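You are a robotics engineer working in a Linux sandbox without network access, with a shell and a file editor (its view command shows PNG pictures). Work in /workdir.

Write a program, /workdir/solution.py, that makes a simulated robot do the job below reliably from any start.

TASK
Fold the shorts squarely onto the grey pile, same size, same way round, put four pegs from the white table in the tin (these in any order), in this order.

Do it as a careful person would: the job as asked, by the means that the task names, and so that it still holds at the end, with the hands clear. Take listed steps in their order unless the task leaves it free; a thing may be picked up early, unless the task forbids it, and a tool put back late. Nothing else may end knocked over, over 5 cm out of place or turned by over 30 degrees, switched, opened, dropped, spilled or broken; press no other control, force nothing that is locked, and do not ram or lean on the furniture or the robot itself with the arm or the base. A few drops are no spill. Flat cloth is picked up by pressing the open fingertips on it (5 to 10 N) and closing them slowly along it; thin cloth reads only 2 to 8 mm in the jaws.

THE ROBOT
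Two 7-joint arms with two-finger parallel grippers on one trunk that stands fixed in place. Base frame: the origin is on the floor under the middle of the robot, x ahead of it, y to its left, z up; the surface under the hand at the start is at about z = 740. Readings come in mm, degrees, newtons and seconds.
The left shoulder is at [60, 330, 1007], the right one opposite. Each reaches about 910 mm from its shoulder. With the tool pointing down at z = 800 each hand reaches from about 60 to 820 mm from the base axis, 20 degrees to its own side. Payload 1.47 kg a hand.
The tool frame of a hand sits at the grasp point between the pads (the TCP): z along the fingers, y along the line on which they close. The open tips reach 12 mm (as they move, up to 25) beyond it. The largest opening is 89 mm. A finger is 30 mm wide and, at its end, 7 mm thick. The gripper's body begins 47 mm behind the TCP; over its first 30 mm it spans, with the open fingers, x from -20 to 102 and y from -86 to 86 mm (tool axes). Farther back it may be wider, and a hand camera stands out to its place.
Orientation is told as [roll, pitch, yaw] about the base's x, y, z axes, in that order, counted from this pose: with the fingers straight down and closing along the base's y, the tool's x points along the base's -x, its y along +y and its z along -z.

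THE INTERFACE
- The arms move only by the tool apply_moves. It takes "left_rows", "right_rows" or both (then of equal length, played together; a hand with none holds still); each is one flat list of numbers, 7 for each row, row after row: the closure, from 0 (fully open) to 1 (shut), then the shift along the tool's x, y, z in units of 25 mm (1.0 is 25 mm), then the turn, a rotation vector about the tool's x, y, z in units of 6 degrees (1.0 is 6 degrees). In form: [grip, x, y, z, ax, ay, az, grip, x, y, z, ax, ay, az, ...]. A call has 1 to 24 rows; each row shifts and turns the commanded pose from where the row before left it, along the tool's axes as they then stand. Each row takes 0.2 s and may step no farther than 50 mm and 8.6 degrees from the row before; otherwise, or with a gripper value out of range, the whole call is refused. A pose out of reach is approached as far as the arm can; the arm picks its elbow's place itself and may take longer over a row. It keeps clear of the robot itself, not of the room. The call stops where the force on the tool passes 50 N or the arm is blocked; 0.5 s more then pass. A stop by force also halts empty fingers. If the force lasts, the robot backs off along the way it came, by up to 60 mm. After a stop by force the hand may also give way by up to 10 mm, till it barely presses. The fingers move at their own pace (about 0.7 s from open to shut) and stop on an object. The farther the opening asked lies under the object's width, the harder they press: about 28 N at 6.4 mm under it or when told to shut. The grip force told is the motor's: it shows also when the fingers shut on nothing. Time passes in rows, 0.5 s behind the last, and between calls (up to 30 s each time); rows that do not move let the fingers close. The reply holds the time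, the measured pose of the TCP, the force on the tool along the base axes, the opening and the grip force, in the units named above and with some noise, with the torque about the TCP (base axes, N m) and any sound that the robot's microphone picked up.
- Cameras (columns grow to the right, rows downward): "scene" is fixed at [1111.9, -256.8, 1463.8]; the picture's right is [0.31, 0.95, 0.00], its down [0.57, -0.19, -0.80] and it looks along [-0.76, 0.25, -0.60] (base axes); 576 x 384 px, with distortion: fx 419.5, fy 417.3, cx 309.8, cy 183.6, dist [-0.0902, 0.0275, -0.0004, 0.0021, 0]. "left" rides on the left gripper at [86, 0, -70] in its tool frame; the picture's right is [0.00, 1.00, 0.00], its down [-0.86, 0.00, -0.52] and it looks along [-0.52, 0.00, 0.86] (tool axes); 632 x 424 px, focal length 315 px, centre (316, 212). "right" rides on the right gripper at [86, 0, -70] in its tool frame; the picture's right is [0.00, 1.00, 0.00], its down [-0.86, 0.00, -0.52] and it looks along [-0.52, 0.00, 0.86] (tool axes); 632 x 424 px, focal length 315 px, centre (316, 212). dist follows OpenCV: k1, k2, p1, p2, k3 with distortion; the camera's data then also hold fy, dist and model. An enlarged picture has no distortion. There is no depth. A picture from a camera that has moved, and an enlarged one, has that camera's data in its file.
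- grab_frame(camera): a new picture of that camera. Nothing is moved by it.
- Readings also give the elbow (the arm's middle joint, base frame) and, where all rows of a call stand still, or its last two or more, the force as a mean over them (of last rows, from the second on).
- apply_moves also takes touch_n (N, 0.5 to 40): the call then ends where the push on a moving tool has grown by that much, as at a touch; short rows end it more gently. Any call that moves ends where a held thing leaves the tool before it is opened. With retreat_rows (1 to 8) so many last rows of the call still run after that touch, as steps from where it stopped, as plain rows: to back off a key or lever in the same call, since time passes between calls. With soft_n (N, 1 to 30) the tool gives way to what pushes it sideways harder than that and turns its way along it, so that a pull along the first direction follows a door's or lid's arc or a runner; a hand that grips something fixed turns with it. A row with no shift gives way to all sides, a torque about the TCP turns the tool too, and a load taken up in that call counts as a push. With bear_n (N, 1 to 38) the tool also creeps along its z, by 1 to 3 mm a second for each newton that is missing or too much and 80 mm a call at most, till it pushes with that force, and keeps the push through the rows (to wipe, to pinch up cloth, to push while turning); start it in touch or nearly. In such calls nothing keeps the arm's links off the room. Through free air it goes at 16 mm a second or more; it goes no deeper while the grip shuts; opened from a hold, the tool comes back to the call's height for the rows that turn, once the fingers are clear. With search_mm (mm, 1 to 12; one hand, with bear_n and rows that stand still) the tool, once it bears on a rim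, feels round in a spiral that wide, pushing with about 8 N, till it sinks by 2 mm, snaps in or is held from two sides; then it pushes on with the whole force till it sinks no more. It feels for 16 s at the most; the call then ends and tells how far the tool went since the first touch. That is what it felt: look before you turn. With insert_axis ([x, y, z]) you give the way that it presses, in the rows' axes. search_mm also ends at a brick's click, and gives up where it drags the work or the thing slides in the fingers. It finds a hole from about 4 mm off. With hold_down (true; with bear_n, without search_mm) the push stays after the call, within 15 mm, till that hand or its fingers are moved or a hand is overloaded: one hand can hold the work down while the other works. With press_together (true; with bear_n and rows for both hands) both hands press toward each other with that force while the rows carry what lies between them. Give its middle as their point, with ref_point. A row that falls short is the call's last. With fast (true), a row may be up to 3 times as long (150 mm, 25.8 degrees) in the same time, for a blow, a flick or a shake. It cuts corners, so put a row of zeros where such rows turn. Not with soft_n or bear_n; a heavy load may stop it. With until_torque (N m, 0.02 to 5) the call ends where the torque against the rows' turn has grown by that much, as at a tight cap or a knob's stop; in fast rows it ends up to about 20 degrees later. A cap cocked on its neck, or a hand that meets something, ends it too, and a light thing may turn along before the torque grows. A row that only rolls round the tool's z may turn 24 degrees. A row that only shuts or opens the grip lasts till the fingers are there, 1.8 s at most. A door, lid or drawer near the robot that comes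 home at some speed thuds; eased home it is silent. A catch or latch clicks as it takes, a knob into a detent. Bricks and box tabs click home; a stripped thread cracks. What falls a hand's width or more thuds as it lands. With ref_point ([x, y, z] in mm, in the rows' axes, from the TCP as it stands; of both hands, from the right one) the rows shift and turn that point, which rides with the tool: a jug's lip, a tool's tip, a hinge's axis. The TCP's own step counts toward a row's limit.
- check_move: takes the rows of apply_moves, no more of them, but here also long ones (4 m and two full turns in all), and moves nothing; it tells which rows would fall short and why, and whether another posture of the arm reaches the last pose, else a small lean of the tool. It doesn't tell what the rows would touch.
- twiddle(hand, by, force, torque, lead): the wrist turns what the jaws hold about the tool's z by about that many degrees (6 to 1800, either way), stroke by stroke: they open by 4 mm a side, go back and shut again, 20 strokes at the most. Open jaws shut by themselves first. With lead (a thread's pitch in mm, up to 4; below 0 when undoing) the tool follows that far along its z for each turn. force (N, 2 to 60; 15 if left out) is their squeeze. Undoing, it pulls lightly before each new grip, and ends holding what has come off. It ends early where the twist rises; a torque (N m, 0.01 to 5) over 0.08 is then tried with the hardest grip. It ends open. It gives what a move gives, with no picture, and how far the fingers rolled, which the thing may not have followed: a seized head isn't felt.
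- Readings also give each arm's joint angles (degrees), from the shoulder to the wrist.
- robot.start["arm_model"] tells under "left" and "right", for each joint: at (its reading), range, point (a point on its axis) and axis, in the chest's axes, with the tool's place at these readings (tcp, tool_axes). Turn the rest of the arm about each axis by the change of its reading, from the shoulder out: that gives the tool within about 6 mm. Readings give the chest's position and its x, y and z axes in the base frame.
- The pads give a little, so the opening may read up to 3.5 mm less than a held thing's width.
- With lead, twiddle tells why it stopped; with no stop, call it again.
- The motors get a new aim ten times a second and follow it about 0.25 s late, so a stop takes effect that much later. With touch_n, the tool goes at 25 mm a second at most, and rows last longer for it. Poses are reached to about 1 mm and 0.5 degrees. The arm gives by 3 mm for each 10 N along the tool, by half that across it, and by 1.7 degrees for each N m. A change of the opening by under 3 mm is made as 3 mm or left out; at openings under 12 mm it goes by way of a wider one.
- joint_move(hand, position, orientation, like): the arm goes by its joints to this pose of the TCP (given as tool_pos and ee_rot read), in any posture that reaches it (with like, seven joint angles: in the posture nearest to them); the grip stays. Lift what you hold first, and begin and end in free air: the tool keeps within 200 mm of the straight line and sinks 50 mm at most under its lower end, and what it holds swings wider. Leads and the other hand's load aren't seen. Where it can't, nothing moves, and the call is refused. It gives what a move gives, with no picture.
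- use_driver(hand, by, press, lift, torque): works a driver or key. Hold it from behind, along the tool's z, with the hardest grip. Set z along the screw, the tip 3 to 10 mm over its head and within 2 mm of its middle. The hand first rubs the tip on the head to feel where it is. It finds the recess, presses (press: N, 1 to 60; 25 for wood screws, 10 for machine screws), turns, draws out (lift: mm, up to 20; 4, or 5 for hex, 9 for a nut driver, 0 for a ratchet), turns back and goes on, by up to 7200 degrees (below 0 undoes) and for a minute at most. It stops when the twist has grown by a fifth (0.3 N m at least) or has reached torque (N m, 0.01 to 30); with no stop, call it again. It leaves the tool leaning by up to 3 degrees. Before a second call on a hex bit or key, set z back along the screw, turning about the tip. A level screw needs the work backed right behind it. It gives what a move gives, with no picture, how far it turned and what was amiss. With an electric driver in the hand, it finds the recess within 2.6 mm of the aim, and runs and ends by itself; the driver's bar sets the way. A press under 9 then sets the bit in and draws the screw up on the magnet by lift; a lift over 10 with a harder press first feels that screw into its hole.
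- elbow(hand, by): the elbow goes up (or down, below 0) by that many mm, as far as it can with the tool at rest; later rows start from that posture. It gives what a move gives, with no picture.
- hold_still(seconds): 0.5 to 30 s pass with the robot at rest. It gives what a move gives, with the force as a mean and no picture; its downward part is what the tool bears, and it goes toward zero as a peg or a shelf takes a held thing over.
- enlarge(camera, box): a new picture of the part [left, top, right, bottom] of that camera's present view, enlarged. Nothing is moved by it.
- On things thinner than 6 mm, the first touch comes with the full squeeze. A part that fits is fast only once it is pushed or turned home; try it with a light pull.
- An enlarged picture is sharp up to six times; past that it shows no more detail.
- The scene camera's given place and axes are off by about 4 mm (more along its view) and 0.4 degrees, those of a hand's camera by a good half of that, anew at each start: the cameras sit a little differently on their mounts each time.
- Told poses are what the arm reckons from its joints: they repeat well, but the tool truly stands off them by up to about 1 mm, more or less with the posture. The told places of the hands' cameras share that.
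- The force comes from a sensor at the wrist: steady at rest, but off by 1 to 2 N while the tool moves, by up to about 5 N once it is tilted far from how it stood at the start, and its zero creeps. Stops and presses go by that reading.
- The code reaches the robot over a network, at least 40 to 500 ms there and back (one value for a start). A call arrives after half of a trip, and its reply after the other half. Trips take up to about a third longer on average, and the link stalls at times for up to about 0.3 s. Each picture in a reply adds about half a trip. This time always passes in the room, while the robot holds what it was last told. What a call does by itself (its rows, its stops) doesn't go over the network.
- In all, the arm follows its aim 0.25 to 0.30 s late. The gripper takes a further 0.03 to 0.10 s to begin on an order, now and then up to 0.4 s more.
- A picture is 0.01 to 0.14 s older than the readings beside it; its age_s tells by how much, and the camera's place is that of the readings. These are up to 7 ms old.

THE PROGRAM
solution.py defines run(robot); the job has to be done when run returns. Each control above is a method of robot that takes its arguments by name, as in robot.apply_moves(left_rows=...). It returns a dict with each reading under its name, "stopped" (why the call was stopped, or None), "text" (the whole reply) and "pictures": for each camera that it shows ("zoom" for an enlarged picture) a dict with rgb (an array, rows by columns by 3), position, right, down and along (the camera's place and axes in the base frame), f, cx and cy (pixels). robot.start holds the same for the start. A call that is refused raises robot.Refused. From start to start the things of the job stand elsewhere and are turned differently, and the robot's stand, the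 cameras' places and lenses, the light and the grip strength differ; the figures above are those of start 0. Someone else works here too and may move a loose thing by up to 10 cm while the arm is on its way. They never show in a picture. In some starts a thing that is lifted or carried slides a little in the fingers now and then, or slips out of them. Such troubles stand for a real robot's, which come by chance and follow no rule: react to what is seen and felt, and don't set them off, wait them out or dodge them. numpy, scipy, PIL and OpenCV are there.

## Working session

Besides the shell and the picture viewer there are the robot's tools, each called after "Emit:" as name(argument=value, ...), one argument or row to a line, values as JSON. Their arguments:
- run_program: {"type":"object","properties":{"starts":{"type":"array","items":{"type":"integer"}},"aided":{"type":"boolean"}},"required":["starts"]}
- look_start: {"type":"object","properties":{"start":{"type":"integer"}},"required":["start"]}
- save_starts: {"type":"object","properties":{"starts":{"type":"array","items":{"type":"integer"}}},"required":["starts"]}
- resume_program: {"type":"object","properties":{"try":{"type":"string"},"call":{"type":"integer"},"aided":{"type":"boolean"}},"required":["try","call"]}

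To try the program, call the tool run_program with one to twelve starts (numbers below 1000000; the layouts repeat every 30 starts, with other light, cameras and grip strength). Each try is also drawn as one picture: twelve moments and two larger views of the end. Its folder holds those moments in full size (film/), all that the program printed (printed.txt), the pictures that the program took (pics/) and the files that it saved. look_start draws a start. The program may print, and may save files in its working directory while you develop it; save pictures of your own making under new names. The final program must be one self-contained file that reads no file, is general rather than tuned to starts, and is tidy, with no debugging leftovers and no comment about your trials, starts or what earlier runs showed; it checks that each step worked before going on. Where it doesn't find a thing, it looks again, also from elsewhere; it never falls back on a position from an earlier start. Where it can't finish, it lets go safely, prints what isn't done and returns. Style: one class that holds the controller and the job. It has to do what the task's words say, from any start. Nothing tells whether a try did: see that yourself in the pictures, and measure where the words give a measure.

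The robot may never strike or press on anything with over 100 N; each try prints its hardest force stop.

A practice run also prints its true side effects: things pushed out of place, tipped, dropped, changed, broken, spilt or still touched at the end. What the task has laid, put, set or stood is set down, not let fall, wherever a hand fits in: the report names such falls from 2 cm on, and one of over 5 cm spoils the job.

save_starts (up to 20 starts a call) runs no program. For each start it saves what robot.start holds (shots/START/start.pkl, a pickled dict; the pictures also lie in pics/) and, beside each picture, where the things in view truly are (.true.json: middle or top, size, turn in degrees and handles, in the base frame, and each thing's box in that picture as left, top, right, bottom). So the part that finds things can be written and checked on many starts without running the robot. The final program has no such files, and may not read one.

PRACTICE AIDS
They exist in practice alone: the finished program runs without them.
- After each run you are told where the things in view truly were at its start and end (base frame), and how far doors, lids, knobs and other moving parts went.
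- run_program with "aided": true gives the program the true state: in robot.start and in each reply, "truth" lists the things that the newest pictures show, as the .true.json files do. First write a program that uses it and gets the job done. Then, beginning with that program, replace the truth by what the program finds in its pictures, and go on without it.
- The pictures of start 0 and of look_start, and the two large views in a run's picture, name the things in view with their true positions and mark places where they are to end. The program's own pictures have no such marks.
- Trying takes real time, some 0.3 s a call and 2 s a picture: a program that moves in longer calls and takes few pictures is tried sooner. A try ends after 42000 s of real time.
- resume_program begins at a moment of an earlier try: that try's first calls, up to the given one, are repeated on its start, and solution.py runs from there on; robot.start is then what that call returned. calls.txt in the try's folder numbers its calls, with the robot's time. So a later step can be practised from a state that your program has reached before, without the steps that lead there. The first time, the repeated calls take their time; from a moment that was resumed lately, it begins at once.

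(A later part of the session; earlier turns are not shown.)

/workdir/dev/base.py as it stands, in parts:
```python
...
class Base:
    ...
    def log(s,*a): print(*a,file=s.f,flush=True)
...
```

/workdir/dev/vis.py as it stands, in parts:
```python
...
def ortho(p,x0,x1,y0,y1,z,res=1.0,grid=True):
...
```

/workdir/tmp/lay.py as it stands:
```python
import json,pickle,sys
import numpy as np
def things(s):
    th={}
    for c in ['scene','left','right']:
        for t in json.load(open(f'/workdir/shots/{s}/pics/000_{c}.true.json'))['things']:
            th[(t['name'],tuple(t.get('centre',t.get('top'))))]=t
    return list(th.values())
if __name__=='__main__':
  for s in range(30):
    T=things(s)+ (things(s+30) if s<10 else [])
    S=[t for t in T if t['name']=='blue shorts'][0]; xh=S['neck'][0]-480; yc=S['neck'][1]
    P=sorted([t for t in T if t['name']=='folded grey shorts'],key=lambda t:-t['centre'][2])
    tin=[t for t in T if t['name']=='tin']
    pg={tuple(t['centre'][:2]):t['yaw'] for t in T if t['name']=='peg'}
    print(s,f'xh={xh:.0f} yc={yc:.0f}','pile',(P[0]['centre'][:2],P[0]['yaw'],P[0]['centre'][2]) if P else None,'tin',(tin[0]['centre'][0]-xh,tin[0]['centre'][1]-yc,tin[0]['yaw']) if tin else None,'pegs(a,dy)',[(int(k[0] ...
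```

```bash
                 'white': plain & (level >= 0.78)}
        view = {name: mask.astype(np.uint8) * clear * 255 for name, mask in masks.items()}
        view['clear'] = clear * 255
        view['matrix'] = lens @ np.array([picture['right'], picture['down'], picture['along']], float)
        view['position'] = np.array(picture['position'], float)
        return view

    @staticmethod
    def finger_shapes(gap):
        """The corners of both fingers with their linkage, in the axes of the hand's camera."""
        camera = np.array([[0, 1, 0], [-0.857, 0, -0.515], [-0.515, 0, 0.857]])
        tip = 27 - 13 * (gap / OPEN) ** 2
        levels = ((tip, 16, 10), (tip - 45, 18, 22), (-40, 20, 50))
        for side in (1, -1):
            corners = [(x * half, side * (gap / 2 + y), z) for z, half, thick in levels
                       for x in (1, -1) for y in (-2, thick)]
            yield (np.array(corners) - [86, 0, -70]) @ camera.T

    @staticmethod
    def top_view(view, mask, z):
        """A mask as it would look from straight above if all of it lay at height z."""
        plane = np.column_stack([(1, 0, 0), (0, 1, 0), at_height(MAP_ORIGIN, z) - view['position']])
        flat = cv2.warpPerspective(mask, view['matrix'] @ plane, MAP_SIZE,
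                                   flags=cv2.INTER_LINEAR | cv2.WARP_INVERSE_MAP)
        return (flat > 127).astype(np.uint8)

    def solids(self, view, colour, height):
        """Boxes round the footprints of the upright things of one colour that stand on the table."""
        mask = cv2.morphologyEx(view[colour], cv2.MORPH_CLOSE, np.ones((3, 3), np.uint8))
        boxes = []
        for contour in cv2.findContours(mask, cv2.RETR_EXTERNAL, cv2.CHAIN_APPROX_SIMPLE)[0]:
            if cv2.contourArea(contour) < 25:
                continue
            patch = cv2.fillConvexPoly(np.zeros_like(mask), cv2.convexHull(contour), 255)
            rim = (cv2.dilate(patch, np.ones((15, 15), np.uint8)) > patch) & (view['clear'] > 0)
            if (view['white'] | view['grey'] | view['blue'])[rim].sum() < 0.35 * 255 * rim.sum():
                continue
            base = self.top_view(view, patch, TABLE + 2) & self.top_view(view, patch, TABLE + height - 2)
            for outline in outlines(base, 150)[:1]:
                centre, size, yaw = cv2.minAreaRect(outline.astype(np.float32))
                if size[0] < size[1]:
                    size, yaw = size[::-1], yaw + 90
                left, top, width, depth = cv2.boundingRect(contour)
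                whole = min(left, top) > 0 and left + width < mask.shape[1] and top + depth < mask.shape[0]
                boxes.append({'centre': np.array(centre), 'size': np.array(size), 'yaw': wrap(yaw, 180),
                              'outline': outline, 'whole': whole})
        return boxes

    def find_tin(self, view):
        tins = [box for box in self.solids(view, 'red', TIN_HEIGHT) if 100 < box['size'][1] <= box['size'][0] < 140]
        return min(tins, key=lambda box: box['size'][0] - box['size'][1], default=None)

    def find_pegs(self, view):
        pegs = [box for box in self.solids(view, 'yellow', PEG_HEIGHT) if 30 < box['size'][0] < 160]
        for peg in pegs:
            moments = cv2.moments(peg['outline'].astype(np.float32))
            peg['yaw'] = azimuth_of((moments['mu20'] - moments['mu02'], 2 * moments['mu11'])) / 2
        return pegs

    def cloth_outline(self, views, z):
        mask = np.maximum.reduce([self.top_view(view, view['blue'], z) for view in views])
        parts = outlines(cv2.morphologyEx(mask, cv2.MORPH_OPEN, np.ones((3, 3), np.uint8)), 8000)
        return np.vstack(parts) if parts else None

    def find_flat_shorts(self, views):
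        """The spread shorts: a frame on the middle of the hem, x toward the waistband, and their outline."""
        outline = self.cloth_outline(views, TABLE + 5)
        if outline is None:
            return None
        yaw = 0.0
        for _ in range(3):
            hem = [outline[np.argmax(outline @ heading(yaw + side)[:2])] for side in (135, -135)]
            waist = [outline[np.argmax(outline @ heading(yaw + side)[:2])] for side in (30, -30)]
            centre = np.mean(hem, axis=0)
            axis = np.mean(waist, axis=0) - centre
            yaw = azimuth_of(axis)
        width, length = np.linalg.norm(hem[0] - hem[1]), np.linalg.norm(axis)
        return {'centre': centre, 'yaw': yaw, 'outline': outline, 'hem': hem, 'length': length, 'width': width,
                'whole': 590 < width < 680 and 440 < length < 520 and 340 < np.linalg.norm(waist[0] - waist[1]) < 450}

    @staticmethod
    def edges(frame, x):
        """The least and the greatest y of an outline at this x, both in its own frame."""
        local = to_frame(frame['outline'], frame['centre'], frame['yaw'])
        across = local[np.argsort(np.abs(local[:, 0] - x))[:40], 1]
        return across.min(), across.max()

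    def find_pile(self, view):
        mask = self.top_view(view, view['grey'], PILE_TOP - 4) & self.top_view(view, view['grey'], TABLE + 6)
        for outline in outlines(cv2.morphologyEx(mask, cv2.MORPH_OPEN, np.ones((9, 9), np.uint8)), 40000):
            pile = box_around(outline, square_yaw(outline))
            if 235 < pile['size'][0] < 300 and 275 < pile['size'][1] < 335:
                return pile
        return None

    def follow_pile(self, views):
        """Fits the pile's known outline to what shows of it past the hanging shorts."""
        evidence = sum(self.top_view(view, view['grey'], PILE_TOP - 4).astype(np.float32)
                       - self.top_view(view, view['white'], PILE_TOP - 4) for view in views)
        evidence = cv2.GaussianBlur(np.clip(evidence, -1, 1), (0, 0), 2.5)
        shape = to_frame(self.pile['outline'][::8], self.pile['centre'], self.pile['yaw'])
        along = np.roll(shape, -1, axis=0) - np.roll(shape, 1, axis=0)
        outward = along[:, ::-1] * [1, -1] / np.maximum(np.linalg.norm(along, axis=1, keepdims=True), 1)
        outward *= np.sign((outward * shape).sum())

        def fit(centres, yaw, band):
            back = turn('z', -yaw)[:2, :2]
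            total = 0
            for side in (1, -1):
                cells = np.rint((shape - side * band * outward) @ back + centres[:, None] - MAP_ORIGIN).astype(int)
                cells = np.clip(cells, 0, np.array(MAP_SIZE) - 1)
                total = total + side * evidence[cells[..., 1], cells[..., 0]].mean(axis=1)
            return total.max(), yaw, centres[total.argmax()]

        centre, yaw = self.pile['centre'], self.pile['yaw']
        for reach, pitch, swivel, band in ((112, 8, 3, 10), (10, 2, 1, 5), (3, 1, 0.25, 3)):
            steps = np.arange(-reach, reach + 1, pitch)
            centres = centre + np.array(list(itertools.product(steps, steps)))
            score, yaw, centre = max((fit(centres, yaw + k * swivel, band) for k in range(-4, 5)), key=lambda f: f[0])
        if score > 0.3:
            outline = to_frame(self.pile['outline'], self.pile['centre'], self.pile['yaw'] - yaw) + centre
            self.pile.update(centre=centre, yaw=yaw, outline=outline)
        return score > 0.3

    @staticmethod
    def look_pose(hand, point, azimuth, height=340.0):
        """A pose from which the hand's camera sees the table round the point, clear of the fingers."""
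        return (*reachable(hand, at_height(point, TABLE + height) - 25 * heading(azimuth), aim(azimuth, 22)), OPEN)

    def survey(self):
        """Finds the spread shorts and the tin from above."""
        start = [self.sort_pixels(picture, camera) for camera, picture in self.robot.start['pictures'].items()]
        outline = self.cloth_outline(start, TABLE + 5)
        middle = np.array([500.0, 0.0]) if outline is None else (outline.min(axis=0) + outline.max(axis=0)) / 2
        for height in (340, 340, 400, 440):
            poses = {'right': self.look_pose('right', middle + [0, -270], -90, height),
                     'left': self.look_pose('left', middle + [0, 270], 90, height)}
            for hand in [hand for hand in poses if not self.swing(hand, *poses[hand][:2])]:
                self.travel(hand, *poses[hand][:2])
            views = [self.look(hand) for hand in HANDS]
            self.shorts = self.find_flat_shorts(views)
            self.tin = self.find_tin(views[0]) or self.tin
            if self.shorts and self.shorts['whole']:
                return
            outline = self.cloth_outline(views + [self.look('scene')], TABLE + 5)
            if outline is not None:
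                middle = (outline.min(axis=0) + outline.max(axis=0)) / 2
        raise RuntimeError('the shorts were not found lying flat')

    # ---------------------------------------------------------------- first fold: left half onto right half

    def corner_grip(self, opening):
        """The right hand's grip on the left corner of the hem that keeps its wrist clear of the left arm."""
        yaw = self.shorts['yaw']
        joints = [SHOULDER['left'] - 267 * UP, SHOULDER['left'], np.array(self.state['left_elbow'], float),
                  self.tcp('left') - WRIST_BEHIND * self.axes('left')[:, 2]]
        left_arm = np.vstack([np.linspace(a, b, 20) for a, b in zip(joints, joints[1:])])
        choices = []
        for angle in range(45, 96, 10):
            inset = [np.interp(angle, [45, 75], [6, 0]), np.interp(angle, [45, 75], [-6, -22]), 0]
            middle = at_height(self.shorts['hem'][0], TABLE + 3) + turn('z', yaw) @ inset
            middle -= (opening / 2 - 10) * heading(yaw + angle + 90)
            for lean in range(least_lean('right', middle, yaw + angle), 62, 4):
                tcp, axes = tip_pose(middle + 20 * UP, aim(yaw + angle, lean))
                room = np.linalg.norm(left_arm - (tcp - WRIST_BEHIND * axes[:, 2]), axis=1).min()
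                choices.append((min(room, 190) - 0.3 * angle - 0.1 * lean - 2 * max(lean - 40, 0), angle, lean, middle))
        return max(choices, key=lambda choice: choice[0])[1:]

    def side_grip(self, opening):
        """The left hand's grip on the left edge, a little short of the waistband."""
        x, angle = self.shorts['length'] - 85, -20
        middle = place_in(self.shorts, x, self.edges(self.shorts, x)[1], TABLE + 3)
        middle -= (opening / 2 - 10) * heading(self.shorts['yaw'] + angle + 90)
        return angle, least_lean('left', middle, self.shorts['yaw'] + angle), middle

    def take_edge(self, hand, grip, opening):
        angle, lean, middle = grip
        axes = aim(self.shorts['yaw'] + angle, lean)
        for attempt in range(3):
            deeper = middle + 5 * attempt * axes[:, 1]
            self.go({hand: (*tip_pose(deeper + 25 * UP, axes), opening)})
            if self.pinch({hand: (deeper, axes)}, opening, 7 + attempt, 8, True) and self.gap(hand) > 1.2:
                return
            self.go({hand: (None, None, opening)})
        raise RuntimeError('the edge of the shorts could not be pinched up')

    def free_from_tin(self):
        """Holds the tin down and peels the cloth's edge, which may be caught on it, off it."""
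        outline = self.shorts['outline']
        caught = at_height(outline[np.argmin(box_distance(self.tin, outline))], TABLE + 3)
        press = at_height(0.8 * self.tin['centre'] + 0.2 * caught[:2], TABLE + TIN_FLOOR)
        axes = aim(wrap(self.tin['yaw'], 90))
        self.go({'left': (*tip_pose(at_height(self.tip('left'), TABLE + 85), axes), 20.0)},
                {'left': tip_pose(at_height(press, TABLE + 85), axes)}, {'left': tip_pose(press + 5 * UP, axes)})
        self.go({'left': (), 'rows': 5}, bear_n=28, hold_down=True)

        corner, grip = self.tip('right'), self.axes('right')
        hinge = place_in(self.shorts, 0, 60, TABLE + 3) - caught
        hinge *= np.sign(np.cross(hinge, corner - caught)[2]) / np.linalg.norm(hinge)

        def lifted(angle, pull=0.0):
            ray = Rotation.from_rotvec(hinge * angle, degrees=True).apply(corner - caught)
            return {'right': reachable('right', caught + ray * (1 + pull / np.linalg.norm(ray)), grip)}

        free = False
        self.go(*[lifted(angle) for angle in (15, 30, 45, 60)], carrying=True)
        for angle, force in ((70, 12), (90, 16), (50, 20), (80, 22)):
            self.go(lifted(angle), carrying=True)
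            free = self.go(lifted(angle, 85), step=10, carrying=True, touch_n=force)
            if free or self.gap('right') < 1.2:
                break
        self.go(*[lifted(angle) for angle in (60, 45, 30, 15, 4)], carrying=True)
        self.go({'left': tip_pose(at_height(press, TABLE + 85), axes)})
        return free

    def fold_lengthwise(self):
        opening, yaw = 45.0, self.shorts['yaw']
        grips = {'left': self.side_grip(opening)}
        angle, lean, middle = grips['left']
        self.travel('right', *tip_pose(place_in(self.shorts, 110, -200, TABLE + 200), aim(yaw + 45, 20)))
        self.travel('left', *tip_pose(middle + 85 * UP, aim(yaw + angle, lean)), elbow_out=45)
        grips['right'] = angle, lean, middle = self.corner_grip(opening)
        self.go({'right': (*tip_pose(middle + [0, -200, 40], aim(yaw + angle, max(lean, 35))), opening)},
                {'right': tip_pose(middle + 25 * UP, aim(yaw + angle, lean))})
        self.take_edge('right', grips['right'], opening)
        if self.tin and box_distance(self.tin, self.shorts['outline']).min() < 14:
            if not self.free_from_tin():
                raise RuntimeError('the shorts stay caught on the tin')
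            angle, lean, middle = grips['left']
            self.go({'left': tip_pose(middle + 85 * UP, aim(yaw + angle, lean))})
        self.take_edge('left', grips['left'], opening)

        held = {hand: to_frame(self.tip(hand), self.shorts['centre'], yaw) for hand in HANDS}

        def flap(hand, phase):
            """Up to the fold line at phase 1, then straight down to the other side at phase 2."""
            (x, width), (angle, lean, _) = held[hand], grips[hand]
            if phase <= 1:
                arc = phase * math.pi / 2
                y, z = width * math.cos(arc), width * (math.sin(arc) + 1 - math.cos(arc)) / 2
            else:
                y, z = (1 - phase) * (width - 18), (2 - phase) * width + (phase - 1) * 18
            if hand == 'left':
                lean, last_angle = lean * (1 - phase / 2), -10
            else:
                lean, last_angle = np.interp(phase, [0, 0.6, 1.1, 1.8], [lean, 45, 40, 0]), -angle
            spin = (last_angle - angle) * np.clip((phase - 0.8) / 1.1, 0, 1)
            axes = turn('z', yaw + angle) @ turn('y', -lean) @ aim(spin)
            return reachable(hand, place_in(self.shorts, x, y, TABLE + 2 + z), axes, far=635)

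        phases = [*np.linspace(0, 1, 13)[1:], *np.linspace(1, 2, 15)[1:]]
        for part in (phases[:12], phases[12:]):
            if not self.go(*[{hand: flap(hand, phase) for hand in HANDS} for phase in part], carrying=True):
                raise RuntimeError('the first fold was interrupted')
        away = {'left': 35 * heading(yaw - 90), 'right': 35 * heading(yaw - grips['right'][0] - 90)}
        self.go({hand: (None, None, 30.0) for hand in HANDS},
                *[{hand: self.shifted(hand, away[hand] + rise * UP) for hand in HANDS} for rise in (3, 70)], step=25)

    # ---------------------------------------------------------------- second fold: across, onto the pile

    def measure_for_pile(self):
        """Finds the half-folded shorts and the pile to their right; returns the shorts' box."""
        spots = {'left': place_in(self.shorts, 240, -150, 0), 'right': place_in(self.shorts, 270, -470, 0)}
        for height in (340, 380, 420):
            self.go({hand: self.look_pose(hand, spots[hand], -90, height) for hand in HANDS})
            views = [self.look(hand) for hand in HANDS]
            outline = self.cloth_outline(views, TABLE + 10)
            self.pile = self.find_pile(views[1]) or self.pile
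            if outline is not None and self.pile:
                return box_around(outline, square_yaw(outline, self.shorts['yaw']))
            rough = self.find_pile(self.look('scene'))
            spots['right'] = rough['centre'] if rough else spots['right'] + [40, -30, 0]
        raise RuntimeError('the grey pile was not found')

    def take_crease(self, half, drop, opening):
        """Pinches all layers with both hands, on the line that lies this far from the waistband."""
        x = half['size'][0] / 2 - drop
        straight = np.median([self.edges(half, x + further)[1] for further in (30, 60, 90, 120)])
        right = self.edges(half, x)[0] + 34
        across = {'left': max(straight - 25, right + 200), 'right': right}
        azimuth = half['yaw'] - 90
        spots = {hand: place_in(half, x, across[hand], TABLE + 6) for hand in HANDS}
        grips = {hand: (spots[hand], aim(azimuth, least_lean(hand, spots[hand], azimuth))) for hand in HANDS}
        for attempt in range(3):
            self.go({hand: (*tip_pose(spot + 45 * UP, axes), opening) for hand, (spot, axes) in grips.items()})
            if self.pinch(grips, opening, 9 + 2 * attempt, 10, False) and min(map(self.gap, HANDS)) > 6.5:
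                return straight - across['left']
            self.go({hand: (None, None, opening) for hand in HANDS})
        raise RuntimeError('the half-folded shorts could not be pinched up')

    def fold_onto_pile(self):
        half = self.measure_for_pile()
        opening = 78.0
        drop, pleat = self.pile['size'][0] + 6, opening / 2 - 5
        hang = drop - pleat
        inset = self.take_crease(half, drop, opening)
        tips = {hand: self.tip(hand) for hand in HANDS}
        span = np.linalg.norm(tips['left'] - tips['right']) + 4
        lifts = [{hand: reachable(hand, tips[hand] + rise * UP, aim(half['yaw'] - 90)) for hand in HANDS}
                 for rise in (60, hang + 75)]
        if not self.go(*lifts, step=30, carrying=True):
            raise RuntimeError('the shorts slipped from the fingers')

        def laying(left_to_lay, rise, shift, least_slant=0.0):
            """Both hands while so much cloth still hangs; the crease slants where the left arm is short."""
            frame = turn('z', self.pile['yaw'])
            x = pleat - self.pile['size'][0] / 2 + left_to_lay + shift
            foot = place_in(self.pile, x, self.pile['size'][1] / 2 + 2 - inset, PILE_TOP + 1)
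            for slant in np.arange(least_slant, 50):
                sine, cosine = math.sin(math.radians(slant)), math.cos(math.radians(slant))
                line = frame @ [-sine, cosine, 0]
                left = foot + left_to_lay * (sine * line + cosine * UP) + rise * UP
                if np.linalg.norm((left - SHOULDER['left'])[:2]) < 860:
                    break
            axes = aim(self.pile['yaw'] + slant - 90, slant)
            return {'left': reachable('left', left, axes, far=635),
                    'right': reachable('right', left + span * (sine * UP - cosine * line), axes, far=625)}, slant

        self.go({**laying(hang, 35, -110)[0], 'rows': 12}, carrying=True)
        self.follow_pile([self.look(hand) for hand in HANDS])
        lead = -10
        over, slant = laying(hang, 30, lead)
        keys = [laying(rest, np.interp(rest, [0, 40, hang], [22, 5, 0]), lead * rest / hang,
                       slant * (rest / hang) ** 1.5)[0] for rest in np.linspace(hang, 0, 15)]
        if not (self.go({**over, 'rows': 6}, {'rows': 4}, carrying=True) and self.go(*keys, carrying=True)):
            raise RuntimeError('laying the shorts on the pile was interrupted')
        back = -heading(self.pile['yaw'])
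        self.go({**{hand: (self.tcp(hand) + 8 * back, None, 32.0) for hand in HANDS}, 'rows': 2},
                *[{hand: self.shifted(hand, 65 * back + rise * UP) for hand in HANDS} for rise in (5, 80)], step=25)

    def misfit(self):
        """How far the shorts reach past the pile's near, right, far and left edge."""
        self.go({'left': (*reachable('left', place_in(self.shorts, 150, 100, TABLE + 220), aim(-45)), OPEN),
                 'right': self.look_pose('right', self.pile['centre'], -90, 350)})
        outline = self.cloth_outline([self.look('right')], PILE_TOP + 10)
        if outline is None:
            return np.full(4, np.inf)
        local = to_frame(outline, self.pile['centre'], self.pile['yaw'])
        return np.concatenate([-local.min(axis=0), local.max(axis=0)]) - np.tile(self.pile['size'] / 2, 2)

    # ---------------------------------------------------------------- pegs

    def loose_pegs(self, view):
        self.tin = self.find_tin(view) or self.tin
        return [peg for peg in self.find_pegs(view) if not self.tin or box_distance(self.tin, peg['centre']) > 0]

    def park(self, hand):
        side = 1 if hand == 'left' else -1
        if side * self.tcp(hand)[1] < 280 or self.tcp(hand)[2] < TABLE + 200:
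            self.go({hand: self.shifted(hand, max(TABLE + 150 - self.tcp(hand)[2], 0) * UP)},
                    {hand: reachable(hand, [430, side * 400, TABLE + 260], aim(0, 15))})

    def grip_azimuth(self, hand, point, yaw):
        """Of the two ways along this yaw, the one that points away from the shoulder."""
        bearing = azimuth_of(point[:2] - SHOULDER[hand][:2])
        return bearing + wrap(yaw - bearing, 180)

    def peg_axes(self, hand, point, azimuth, tilt=0.0):
        """Axes for fingers astride a peg, leaning along it only as far as the arm needs."""
        for lean in sorted(range(-36, 50, 3), key=abs):
            axes = aim(azimuth, lean) @ turn('x', tilt)
            if 200 < stretch(hand, *tip_pose(point, axes)) < 632:
                return axes
        return aim(azimuth)

    def pick_peg(self, hand, peg):
        """Looks at a peg from close above, grips it across its middle and lifts it."""
        for attempt in range(4):
            azimuth = self.grip_azimuth(hand, peg['centre'], peg['yaw'])
            height = 110 if attempt == 0 or peg['whole'] else 230
            hover = reachable(hand, at_height(peg['centre'], TABLE + height), aim(azimuth, 8), near=215)
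            self.go({hand: (*hover, 60.0)})
            seen = self.loose_pegs(self.look(hand))
            nearest = min(seen, key=lambda other: np.linalg.norm(other['centre'] - peg['centre']), default=None)
            if nearest is None:
                peg = {**peg, 'whole': False}
                continue
            moved, peg = np.linalg.norm(nearest['centre'] - peg['centre']), nearest
            if moved < 40 and peg['whole'] and height < 200:
                break
        else:
            return False
        azimuth = self.grip_azimuth(hand, peg['centre'], peg['yaw'])
        spot = at_height(peg['centre'], TABLE + 3)
        tilt = 0.0
        for side in (1, -1):
            if box_distance(self.pile, spot + side * 60 * heading(azimuth + 90)) < 15:
                tilt = -side * 14.0
        axes = self.peg_axes(hand, spot, azimuth, tilt)
        spot += abs(tilt) / 4 * UP
        back = -axes[:, 2]
        self.go({hand: (*tip_pose(spot + 70 * back, axes), 38.0)}, {hand: tip_pose(spot + 22 * back, axes)})
        arrived = self.go({hand: tip_pose(spot, axes)}, step=6, touch_n=6)
        if arrived or self.tip(hand)[2] < TABLE + 9:
            self.go({hand: (None, None, 0.0)})
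        self.go({hand: tip_pose(spot + 50 * back, axes)}, {hand: self.shifted(hand, 50 * back + 60 * UP)}, carrying=True)
        self.peg_hold = (axes.T @ (at_height(peg['centre'], TABLE) - tip_pose(spot, axes)[0]), axes, azimuth)
        return 8 < self.gap(hand) < 30

    def set_down(self, hand, spot, yaw, clearance):
        """Lowers the held peg onto the spot until it touches, and lets go; False if it never got there."""
        offset, axes, azimuth = self.peg_hold
        axes = turn('z', self.grip_azimuth(hand, spot, yaw) - azimuth) @ axes
        tcp = spot - axes @ offset
        if not self.go({hand: (tcp + (clearance + 45) * UP, axes)}, {hand: (tcp + clearance * UP, axes)}, carrying=True):
            return False
        for depth, step in ((8, 6), (-8, 2)):
            if not self.go({hand: (tcp + depth * UP, axes)}, step=step, carrying=True, touch_n=4):
                break
        landed = self.tcp(hand)[2] - tcp[2] < PEG_HEIGHT + 6
        if landed:
            self.go({hand: (None, None, self.gap(hand) + 12)})
        self.go({hand: (at_height(self.tcp(hand), tcp[2] + clearance + 50),)}, step=30)
        return landed

    def locate_tin(self):
        guess = self.tin['centre'] if self.tin else place_in(self.shorts, 260, 380, 0)
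        for height in (190, 260, 340, 340):
            azimuth = self.grip_azimuth('left', guess, self.tin['yaw'] + 90 * (self.in_tin // 2) if self.tin else 0)
            self.go({'left': self.look_pose('left', guess, azimuth, height)[:2]}, carrying=True)
            tin = self.find_tin(self.look('left'))
            if tin and tin['whole']:
                if self.tin:
                    tin['yaw'] = self.tin['yaw'] + wrap(tin['yaw'] - self.tin['yaw'], 90)
                self.tin = tin
                return
            rough = tin or self.find_tin(self.look('scene'))
            guess = rough['centre'] if rough else guess
        raise RuntimeError('the tin was not found')

    def put_in_tin(self):
        """Lays the held peg in the tin: two side by side on its floor, the next two across them."""
        for _ in range(3):
            self.locate_tin()
            if self.gap('left') < 8:
                return
            layer, side = divmod(self.in_tin, 2)
            yaw = wrap(self.tin['yaw'], 90) + 90 * layer
            spot = at_height(self.tin['centre'], TABLE + TIN_FLOOR + layer * PEG_HEIGHT)
            spot += (1 - 2 * side) * 19 * heading(yaw + 90)
            if self.set_down('left', spot, yaw, TABLE + TIN_HEIGHT + 6 - spot[2]):
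                self.in_tin += 1
                return

    def gather_pegs(self):
        spots = {'right': place_in(self.shorts, 120, -420, 0), 'left': place_in(self.shorts, 220, 300, 0)}
        for hand in ('right', 'left'):
            self.park('left' if hand == 'right' else 'right')
            self.travel(hand, *self.look_pose(hand, spots[hand], 0 if hand == 'right' else 60, 330)[:2])
            pegs = self.loose_pegs(self.look(hand))
            if hand == 'right':
                for number, peg in enumerate(pegs):
                    spot = place_in(self.shorts, 130 + 110 * number, 0, TABLE)
                    if peg['centre'][1] < spot[1] - 150 and self.pick_peg(hand, peg):
                        self.set_down(hand, spot, 0, 14)
                        self.pegs.append({'centre': spot[:2], 'yaw': 0, 'whole': True})
            else:
                for peg in self.pegs + [p for p in pegs if p['centre'][1] > self.shorts['centre'][1] + 80]:
                    if self.pick_peg(hand, peg):
                        self.put_in_tin()
        self.locate_tin()

    # ---------------------------------------------------------------- the job

    def let_go(self):
        self.go({hand: (None, None, 40.0) for hand in HANDS}, {hand: self.shifted(hand, 80 * UP) for hand in HANDS})

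    def run(self):
        try:
            self.survey()
            self.fold_lengthwise()
            self.fold_onto_pile()
            print('misfit', self.misfit().round())
            self.gather_pegs()
        except RuntimeError as trouble:
            print('Not done:', trouble)
            self.let_go()


def run(robot):
    Job(robot).run()
E
cat > src/wrap.py <<'E'

# ======== development wrapper
import pickle, time, traceback
class Proxy:
    def __init__(s, r):
        s.r=r; s.start=r.start; s.Refused=r.Refused; s.f=open('log.txt','w'); s.n=0; s.tag=''
    def log(s,*a): print(*a,file=s.f,flush=True)
    def __getattr__(s,name):
        fn=getattr(s.r,name)
        def call(**kw):
            s.n+=1
            who='>'.join(f.name for f in traceback.extract_stack()[:-1] if 'solution' in f.filename and f.name not in ('run','go','look','swing','travel','<listcomp>','<dictcomp>','inner'))[-40:]
            try: l=fn(**kw)
            except s.Refused as e: s.log(f'[{s.n}] {who} REFUSED',e); raise
            if name=='grab_frame':
                pickle.dump((l['pictures'][kw['camera']],l.get('truth'),s.last.get(kw['camera']+'_finger_gap') if hasattr(s,'last') and isinstance(s.last,dict) else 89),open(f"{who.split('>')[-1]}_{kw['camera']}_{s.n}.pkl",'wb'))
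                s.log(f'[{s.n}] {who} pic',kw['camera'])
                for S in l.get('truth') or []:
                    if S['name']=='blue shorts': s.log('      T shorts',np.array(S['own_corners']).astype(int).tolist(),S['neck'],S['top_z'])
                    elif S['name'] in('tin','peg','folded grey shorts'): s.log('      T',S['name'][:6],S['centre'],S['yaw'],S['tilt'])
                return l
            if 'left_tool_pos' not in l: s.log(f'[{s.n}] {who} {name}',l['text'][:300]); return l
            s.last=l
            hs=[h for h in HANDS if h+'_rows' in kw or kw.get('hand')==h]
            def tip(h):
                R=Rotation.from_euler('xyz',l[h+'_ee_rot'],degrees=True).as_matrix()@TOOL_DOWN
                return np.round(np.array(l[h+'_tool_pos'])+tip_offset(R)).astype(int).tolist()
            s.log(f"[{s.n}] {who} {'JM ' if name=='joint_move' else ''}t={l['time']:.1f}",(l['stopped'] or '')[:90],*[f"| {h[0]} {tip(h)} f={np.round(l[h+'_ft_force']).astype(int).tolist()} gap={l[h+'_finger_gap']} q={np.round(l[h+'_joint angles']).astype(int).tolist()}".replace(', ',',') for h in hs],*[f'!! {k[:11]}: {str(v)[:120]}' for k,v in l.items() if 'reach' in k or 'sound' in k or 'heard' in k])
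            return l
        return call
    last=None
def brief(v):
    if isinstance(v,dict): return {k:brief(x) for k,x in v.items() if k not in('outline',)}
    if isinstance(v,(list,tuple)): return [brief(x) for x in v]
    if isinstance(v,np.ndarray): return np.round(v,1).tolist()
    return round(float(v),1) if isinstance(v,(float,np.floating)) else v
def traced(cls,names):
    for n in names:
        if not hasattr(cls,n): continue
        def mk(n,f):
            def inner(self,*a,**k):
                r=f(self,*a,**k); self.robot.log('   =',n,brief(r),*([brief(self.pile)] if n=='follow_pile' else [])); return r
            return inner
        setattr(cls,n,mk(n,getattr(cls,n)))
def run(robot):
    p=Proxy(robot); st,v=VAR.get(tuple(robot.start['left_tool_pos'][:2]),(None,{})); p.log('start',st,v)
    cls=type('D',(Dev if 'Dev' in globals() else Job,),{'V':v})
    traced(cls,['find_flat_shorts','find_tin','find_pile','follow_pile','corner_grip','side_grip','free_from_tin','measure_for_pile','loose_pegs','misfit','pick_peg','set_down','take_crease'])
    cls(p).run()
E
cat > src/build.py <<'E'
import pickle,sys,os
def build(variants={},extra=None):
    V={}
    for s,v in variants.items():
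        d=pickle.load(open(f'/workdir/shots/{s}/start.pkl','rb')); V[tuple(d['left_tool_pos'][:2])]=(s,v)
    src=open('/workdir/src/sol.py').read()+(open('/workdir/src/'+extra).read() if extra else '')+open('/workdir/src/wrap.py').read()+'VAR='+repr(V)+'\n'
    compile(src,'solution.py','exec'); open('/workdir/solution.py','w').write(src)
if __name__=='__main__': build()
E
cat > tmp/v1.py <<'E'
import sys,pickle,glob,time; sys.path.insert(0,'/workdir/src'); sys.path.insert(0,'/workdir/tmp')
from sol import *
from lay import things
class R: pass
def job(st=0):
    r=R(); r.start=pickle.load(open(f'/workdir/shots/{st}/start.pkl','rb')); return Job(r)
def paint(p,v):
    im=p['rgb'].copy()
    for n,c in (('blue',(0,0,255)),('yellow',(255,255,0)),('red',(255,0,0)),('grey',(0,160,0)),('white',(255,255,255))):
        im[v[n]>0]=(0.45*im[v[n]>0]+0.55*np.array(c)).astype(np.uint8)
    im[v['clear']==0]=(0.6*im[v['clear']==0]+[100,0,100]).astype(np.uint8)
    return cv2.resize(im[...,::-1],(474,318))
if __name__=='__main__':
    J=job(); ims=[]
    for f in sorted(glob.glob('/workdir/runs/009_start*/f4.pkl')):
        p,T=pickle.load(open(f,'rb')); t=time.time(); v=J.sort_pixels(p,'right'); P=J.find_pile(v); pg=J.find_pegs(v); t=time.time()-t
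        tp=max([x for x in T if x['name']=='folded grey shorts'],key=lambda x:x['centre'][2])
        print(f[14:-7],f'{t:.2f}',P and ((P['centre']-tp['centre'][:2]).round(1),round(P['yaw']-tp['yaw']-90,1),P['size'].round()),end=' ')
        for g in pg:
            x=min([x for x in T if x['name']=='peg'],key=lambda x:np.linalg.norm(g['centre']-x['centre'][:2])); print((g['centre']-x['centre'][:2]).round(),round(wrap(g['yaw']-x['yaw'],180)),g['size'].round(),end='; ')
        print(); ims.append(paint(p,v))
    ims=ims[:8]
    for f in sorted(glob.glob('/workdir/runs/008_start*/t3.pkl')):
        p,T=pickle.load(open(f,'rb')); v=J.sort_pixels(p,'left'); P=J.find_tin(v); tp=[x for x in T if x['name']=='tin']
        print(f[14:-7],P and tp and ((P['centre']-tp[0]['centre'][:2]).round(1),round(wrap(P['yaw']-tp[0]['yaw'],90),1),P['size'].round(),P['whole'])); ims.append(paint(p,v))
    ims=ims[:12]
    for s in range(40):
        J=job(s); S=[t for t in things(s) if t['name']=='blue shorts'][0]
        vs=[J.sort_pixels(p,c) for c,p in J.robot.start['pictures'].items()]; o=J.cloth_outline(vs,745)
        print(s,((o.min(0)+o.max(0))/2-[S['neck'][0]-240,S['neck'][1]]).round().tolist(),end=' ')
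        if s<4: ims.append(paint(J.robot.start['pictures']['scene'],vs[list(J.robot.start['pictures']).index('scene')]))
    cv2.imwrite('/workdir/tmp/a.png',np.vstack([np.hstack(ims[i:i+4]) for i in range(0,16,4)]))
E
python tmp/v1.py
```

```text
009_start12 0.21 None [-3. -1.] -2 [66.  9.]; [1. 1.] 2 [72. 22.]; 
009_start16 0.15 None [ 1. -1.] 0 [68. 19.]; 
009_start17 0.16 None [-5.  0.] 0 [70. 20.]; [-3. -1.] 1 [72. 21.]; 
009_start2 0.14 None [-2. -2.] -6 [67. 11.]; [ 1. -1.] 0 [66. 16.]; 
009_start26 0.15 None [6. 1.] -1 [70. 18.]; [5. 0.] 0 [66. 20.]; 
009_start27 0.17 None [-0. -1.] -1 [64. 20.]; [-0.  3.] 0 [71. 20.]; 
009_start28 0.13 None [-4.  0.] 0 [70. 18.]; [-1. -0.] 0 [68. 18.]; 
009_start3 0.17 None [ 1. -1.] -1 [69. 18.]; [-0. -0.] 1 [73. 20.]; 
009_start32 0.13 None [-4. -3.] -8 [68. 14.]; [-2. -3.] 0 [69. 19.]; 
009_start33 0.15 None [ 0. -5.] -5 [67. 14.]; [3. 1.] 2 [73. 20.]; 
008_start10 None
008_start13 (array([ 0.6, -1.1]), -0.4, array([119., 119.]), True)
008_start14 None
008_start23 (array([-3. ,  2.5]), 0.0, array([121., 116.]), False)
008_start35 (array([-1. ,  1.5]), 0.0, array([121., 120.]), True)
008_start38 (array([-2.2, -1.7]), -0.5, array([119., 118.]), True)
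008_start39 (array([-2.5, -0.3]), 0.1, array([119., 118.]), True)
008_start5 (array([-2.5,  1. ]), 0.0, array([120., 113.]), False)
008_start8 (array([-1.5,  1.3]), 0.1, array([124., 123.]), True)
008_start9 (array([-1.1, -0.4]), 0.5, array([122., 122.]), False)
0 [-4.0, -1.0] 1 [-8.0, 0.0] 2 [-2.0, -1.0] 3 [4.0, 2.0] 4 [6.0, 2.0] 5 [0.0, -2.0] 6 [4.0, -0.0] 7 [10.0, 1.0] 8 [1.0, -1.0] 9 [2.0, 6.0] 10 [0.0, 0.0] 11 [6.0, 2.0] 12 [6.0, -6.0] 13 [4.0, 0.0] 14 [0.0, 8.0] 15 [6.0, 7.0] 16 [5.0, -1.0] 17 [1.0, -5.0] 18 [3.0, -4.0] 19 [-2.0, 2.0] 20 [6.0, -0.0] 21 [4.0, 4.0] 22 [0.0, 1.0] 23 [7.0, 8.0] 24 [6.0, -2.0] 25 [0.0, 6.0] 26 [4.0, -2.0] 27 [8.0, -4.0] 28 [0.0, 14.0] 29 [6.0, 0.0] 30 [1.0, 4.0] 31 [2.0, -4.0] 32 [0.0, -2.0] 33 [1.0, 4.0] 34 [7.0, 0.0] 35 [3.0, -3.0] 36 [8.0, 9.0] 37 [6.0, 2.0] 38 [4.0, 2.0] 39 [4.0, 1.0] 
```

View /workdir/tmp/a.png

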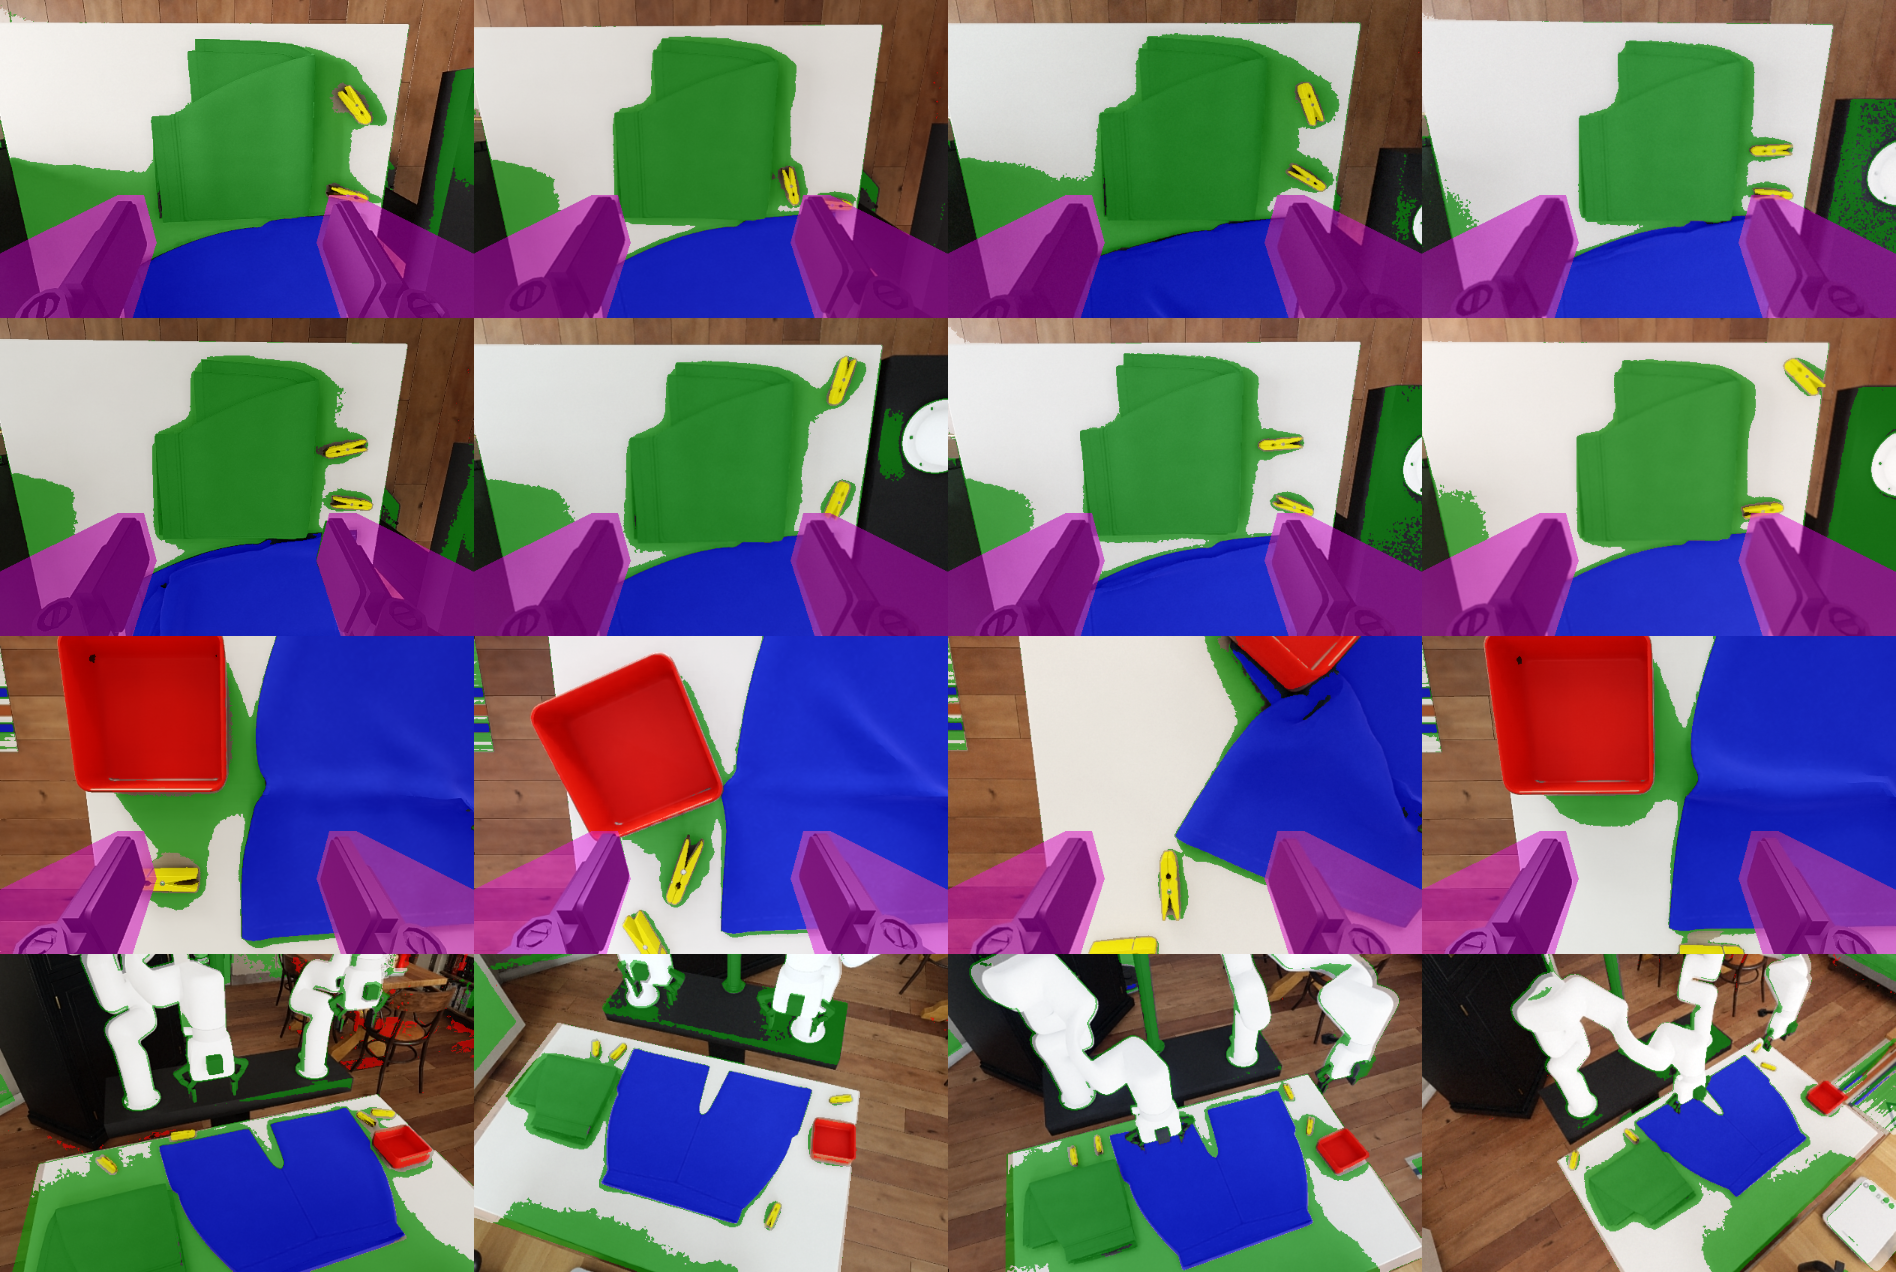

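```bash
cd /workdir; cat > tmp/v2.py <<'E'
from v1 import *
sys.path.insert(0,'/workdir/dev'); import vis
ims=[]
for s in (12,17,26,2):
    p,T=pickle.load(open(f'/workdir/runs/009_start{s}/f4.pkl','rb'))
    tp=max([x for x in T if x['name']=='folded grey shorts'],key=lambda x:x['centre'][2]); c=tp['centre']
    im=vis.ortho(p,c[0]-200,c[0]+200,c[1]-200,c[1]+200,769,1.0,False).astype(np.float32)[:400,:400]; L=im.mean(2); m=np.median(L[150:250,100:200])
    print(s,m,'near',(L[305:380:4,130:150].mean(1)/m).round(2).tolist()); print('  left',(L[150:170,20:64:4].mean(0)/m).round(2).tolist(),'right',(L[200:220,330:375:4].mean(0)/m).round(2).tolist(),'far',(L[45:85:4,100:120].mean(1)/m).round(2).tolist())
    G=cv2.GaussianBlur(np.log(L+1),(0,0),1.5); g=np.hypot(cv2.Sobel(G,-1,1,0),cv2.Sobel(G,-1,0,1))/8
    ims.append(np.vstack([np.clip((L/m-0.5)*230,0,255),np.clip(g*6000,0,255)]))
cv2.imwrite('/workdir/tmp/a.png',np.hstack(ims).astype(np.uint8))
E
cd tmp; python v2.py
```

```text
12 107.333336 near [1.1399999856948853, 1.1100000143051147, 1.100000023841858, 1.0700000524520874, 1.059999942779541, 0.9399999976158142, 0.8600000143051147, 0.7699999809265137, 0.7400000095367432, 0.7300000190734863, 0.8500000238418579, 0.9300000071525574, 0.9700000286102295, 1.0, 1.0399999618530273, 1.059999942779541, 1.090000033378601, 1.1100000143051147, 1.1200000047683716]
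  left [1.1200000047683716, 1.159999966621399, 1.1200000047683716, 1.1200000047683716, 1.0499999523162842, 1.0199999809265137, 0.5799999833106995, 0.699999988079071, 0.6800000071525574, 0.6899999976158142, 0.699999988079071] right [1.1799999475479126, 1.149999976158142, 1.1399999856948853, 1.1699999570846558, 1.6699999570846558, 1.7200000286102295, 1.7599999904632568, 1.7899999618530273, 1.809999942779541, 1.8700000047683716, 1.059999942779541, 1.1200000047683716] far [1.2699999809265137, 1.2100000381469727, 1.159999966621399, 1.1200000047683716, 1.0099999904632568, 0.36000001430511475, 0.4000000059604645, 0.800000011920929, 0.800000011920929, 0.8100000023841858]
17 78.0 near [1.1200000047683716, 1.1100000143051147, 1.100000023841858, 1.090000033378601, 1.0700000524520874, 1.0099999904632568, 0.9300000071525574, 0.8899999856948853, 0.800000011920929, 1.059999942779541, 1.090000033378601, 1.2200000286102295, 1.3300000429153442, 1.3700000047683716, 1.4199999570846558, 1.440000057220459, 1.4600000381469727, 1.4900000095367432, 1.4199999570846558]
  left [1.2899999618530273, 1.2999999523162842, 1.3200000524520874, 1.2899999618530273, 1.2000000476837158, 1.190000057220459, 0.8899999856948853, 0.8999999761581421, 0.8899999856948853, 0.8700000047683716, 0.8700000047683716] right [0.9800000190734863, 1.0700000524520874, 1.100000023841858, 1.0800000429153442, 1.100000023841858, 1.600000023841858, 1.75, 1.8200000524520874, 1.940000057220459, 2.0799999237060547, 1.1399999856948853, 1.100000023841858] far [1.659999966621399, 1.590000033378601, 1.4900000095367432, 1.3700000047683716, 1.2200000286102295, 0.4300000071525574, 0.6700000166893005, 0.8600000143051147, 0.8799999952316284, 0.8600000143051147]
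26 78.333336 near [1.0800000429153442, 1.0800000429153442, 1.0499999523162842, 1.0299999713897705, 0.9700000286102295, 0.949999988079071, 0.9200000166893005, 0.9700000286102295, 1.0399999618530273, 1.2699999809265137, 1.399999976158142, 1.5099999904632568, 1.559999942779541, 1.5700000524520874, 1.5800000429153442, 1.5800000429153442, 1.5399999618530273, 1.4900000095367432, 1.4500000476837158]
  left [0.3499999940395355, 0.7900000214576721, 1.1799999475479126, 1.2200000286102295, 1.2699999809265137, 1.2200000286102295, 1.2400000095367432, 0.9599999785423279, 1.0199999809265137, 1.0, 1.0] right [0.9399999976158142, 0.9800000190734863, 0.9900000095367432, 0.8799999952316284, 1.2899999618530273, 1.4800000190734863, 1.5800000429153442, 1.690000057220459, 1.75, 1.7899999618530273, 1.8300000429153442, 0.9200000166893005] far [1.7100000381469727, 1.6399999856948853, 1.5800000429153442, 1.3799999952316284, 0.8600000143051147, 0.46000000834465027, 0.9900000095367432, 0.9300000071525574, 0.9300000071525574, 0.8600000143051147]
2 119.0 near [1.0700000524520874, 1.059999942779541, 1.0499999523162842, 1.0399999618530273, 1.0399999618530273, 0.9900000095367432, 0.9800000190734863, 0.9200000166893005, 0.9300000071525574, 0.9599999785423279, 1.0700000524520874, 1.1299999952316284, 1.2300000190734863, 1.309999942779541, 1.350000023841858, 1.3799999952316284, 1.409999966621399, 1.409999966621399, 1.399999976158142]
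  left [0.7699999809265137, 1.2000000476837158, 1.2599999904632568, 1.2999999523162842, 1.2999999523162842, 1.2599999904632568, 1.2200000286102295, 0.9900000095367432, 0.9599999785423279, 0.9700000286102295, 0.9700000286102295] right [0.9599999785423279, 1.0199999809265137, 1.0399999618530273, 1.059999942779541, 1.0099999904632568, 1.2899999618530273, 1.409999966621399, 1.4600000381469727, 1.5099999904632568, 1.5499999523162842, 1.559999942779541, 1.559999942779541] far [1.4800000190734863, 1.4600000381469727, 1.4199999570846558, 1.350000023841858, 1.2400000095367432, 0.6800000071525574, 0.5699999928474426, 0.949999988079071, 0.949999988079071, 0.949999988079071]
```

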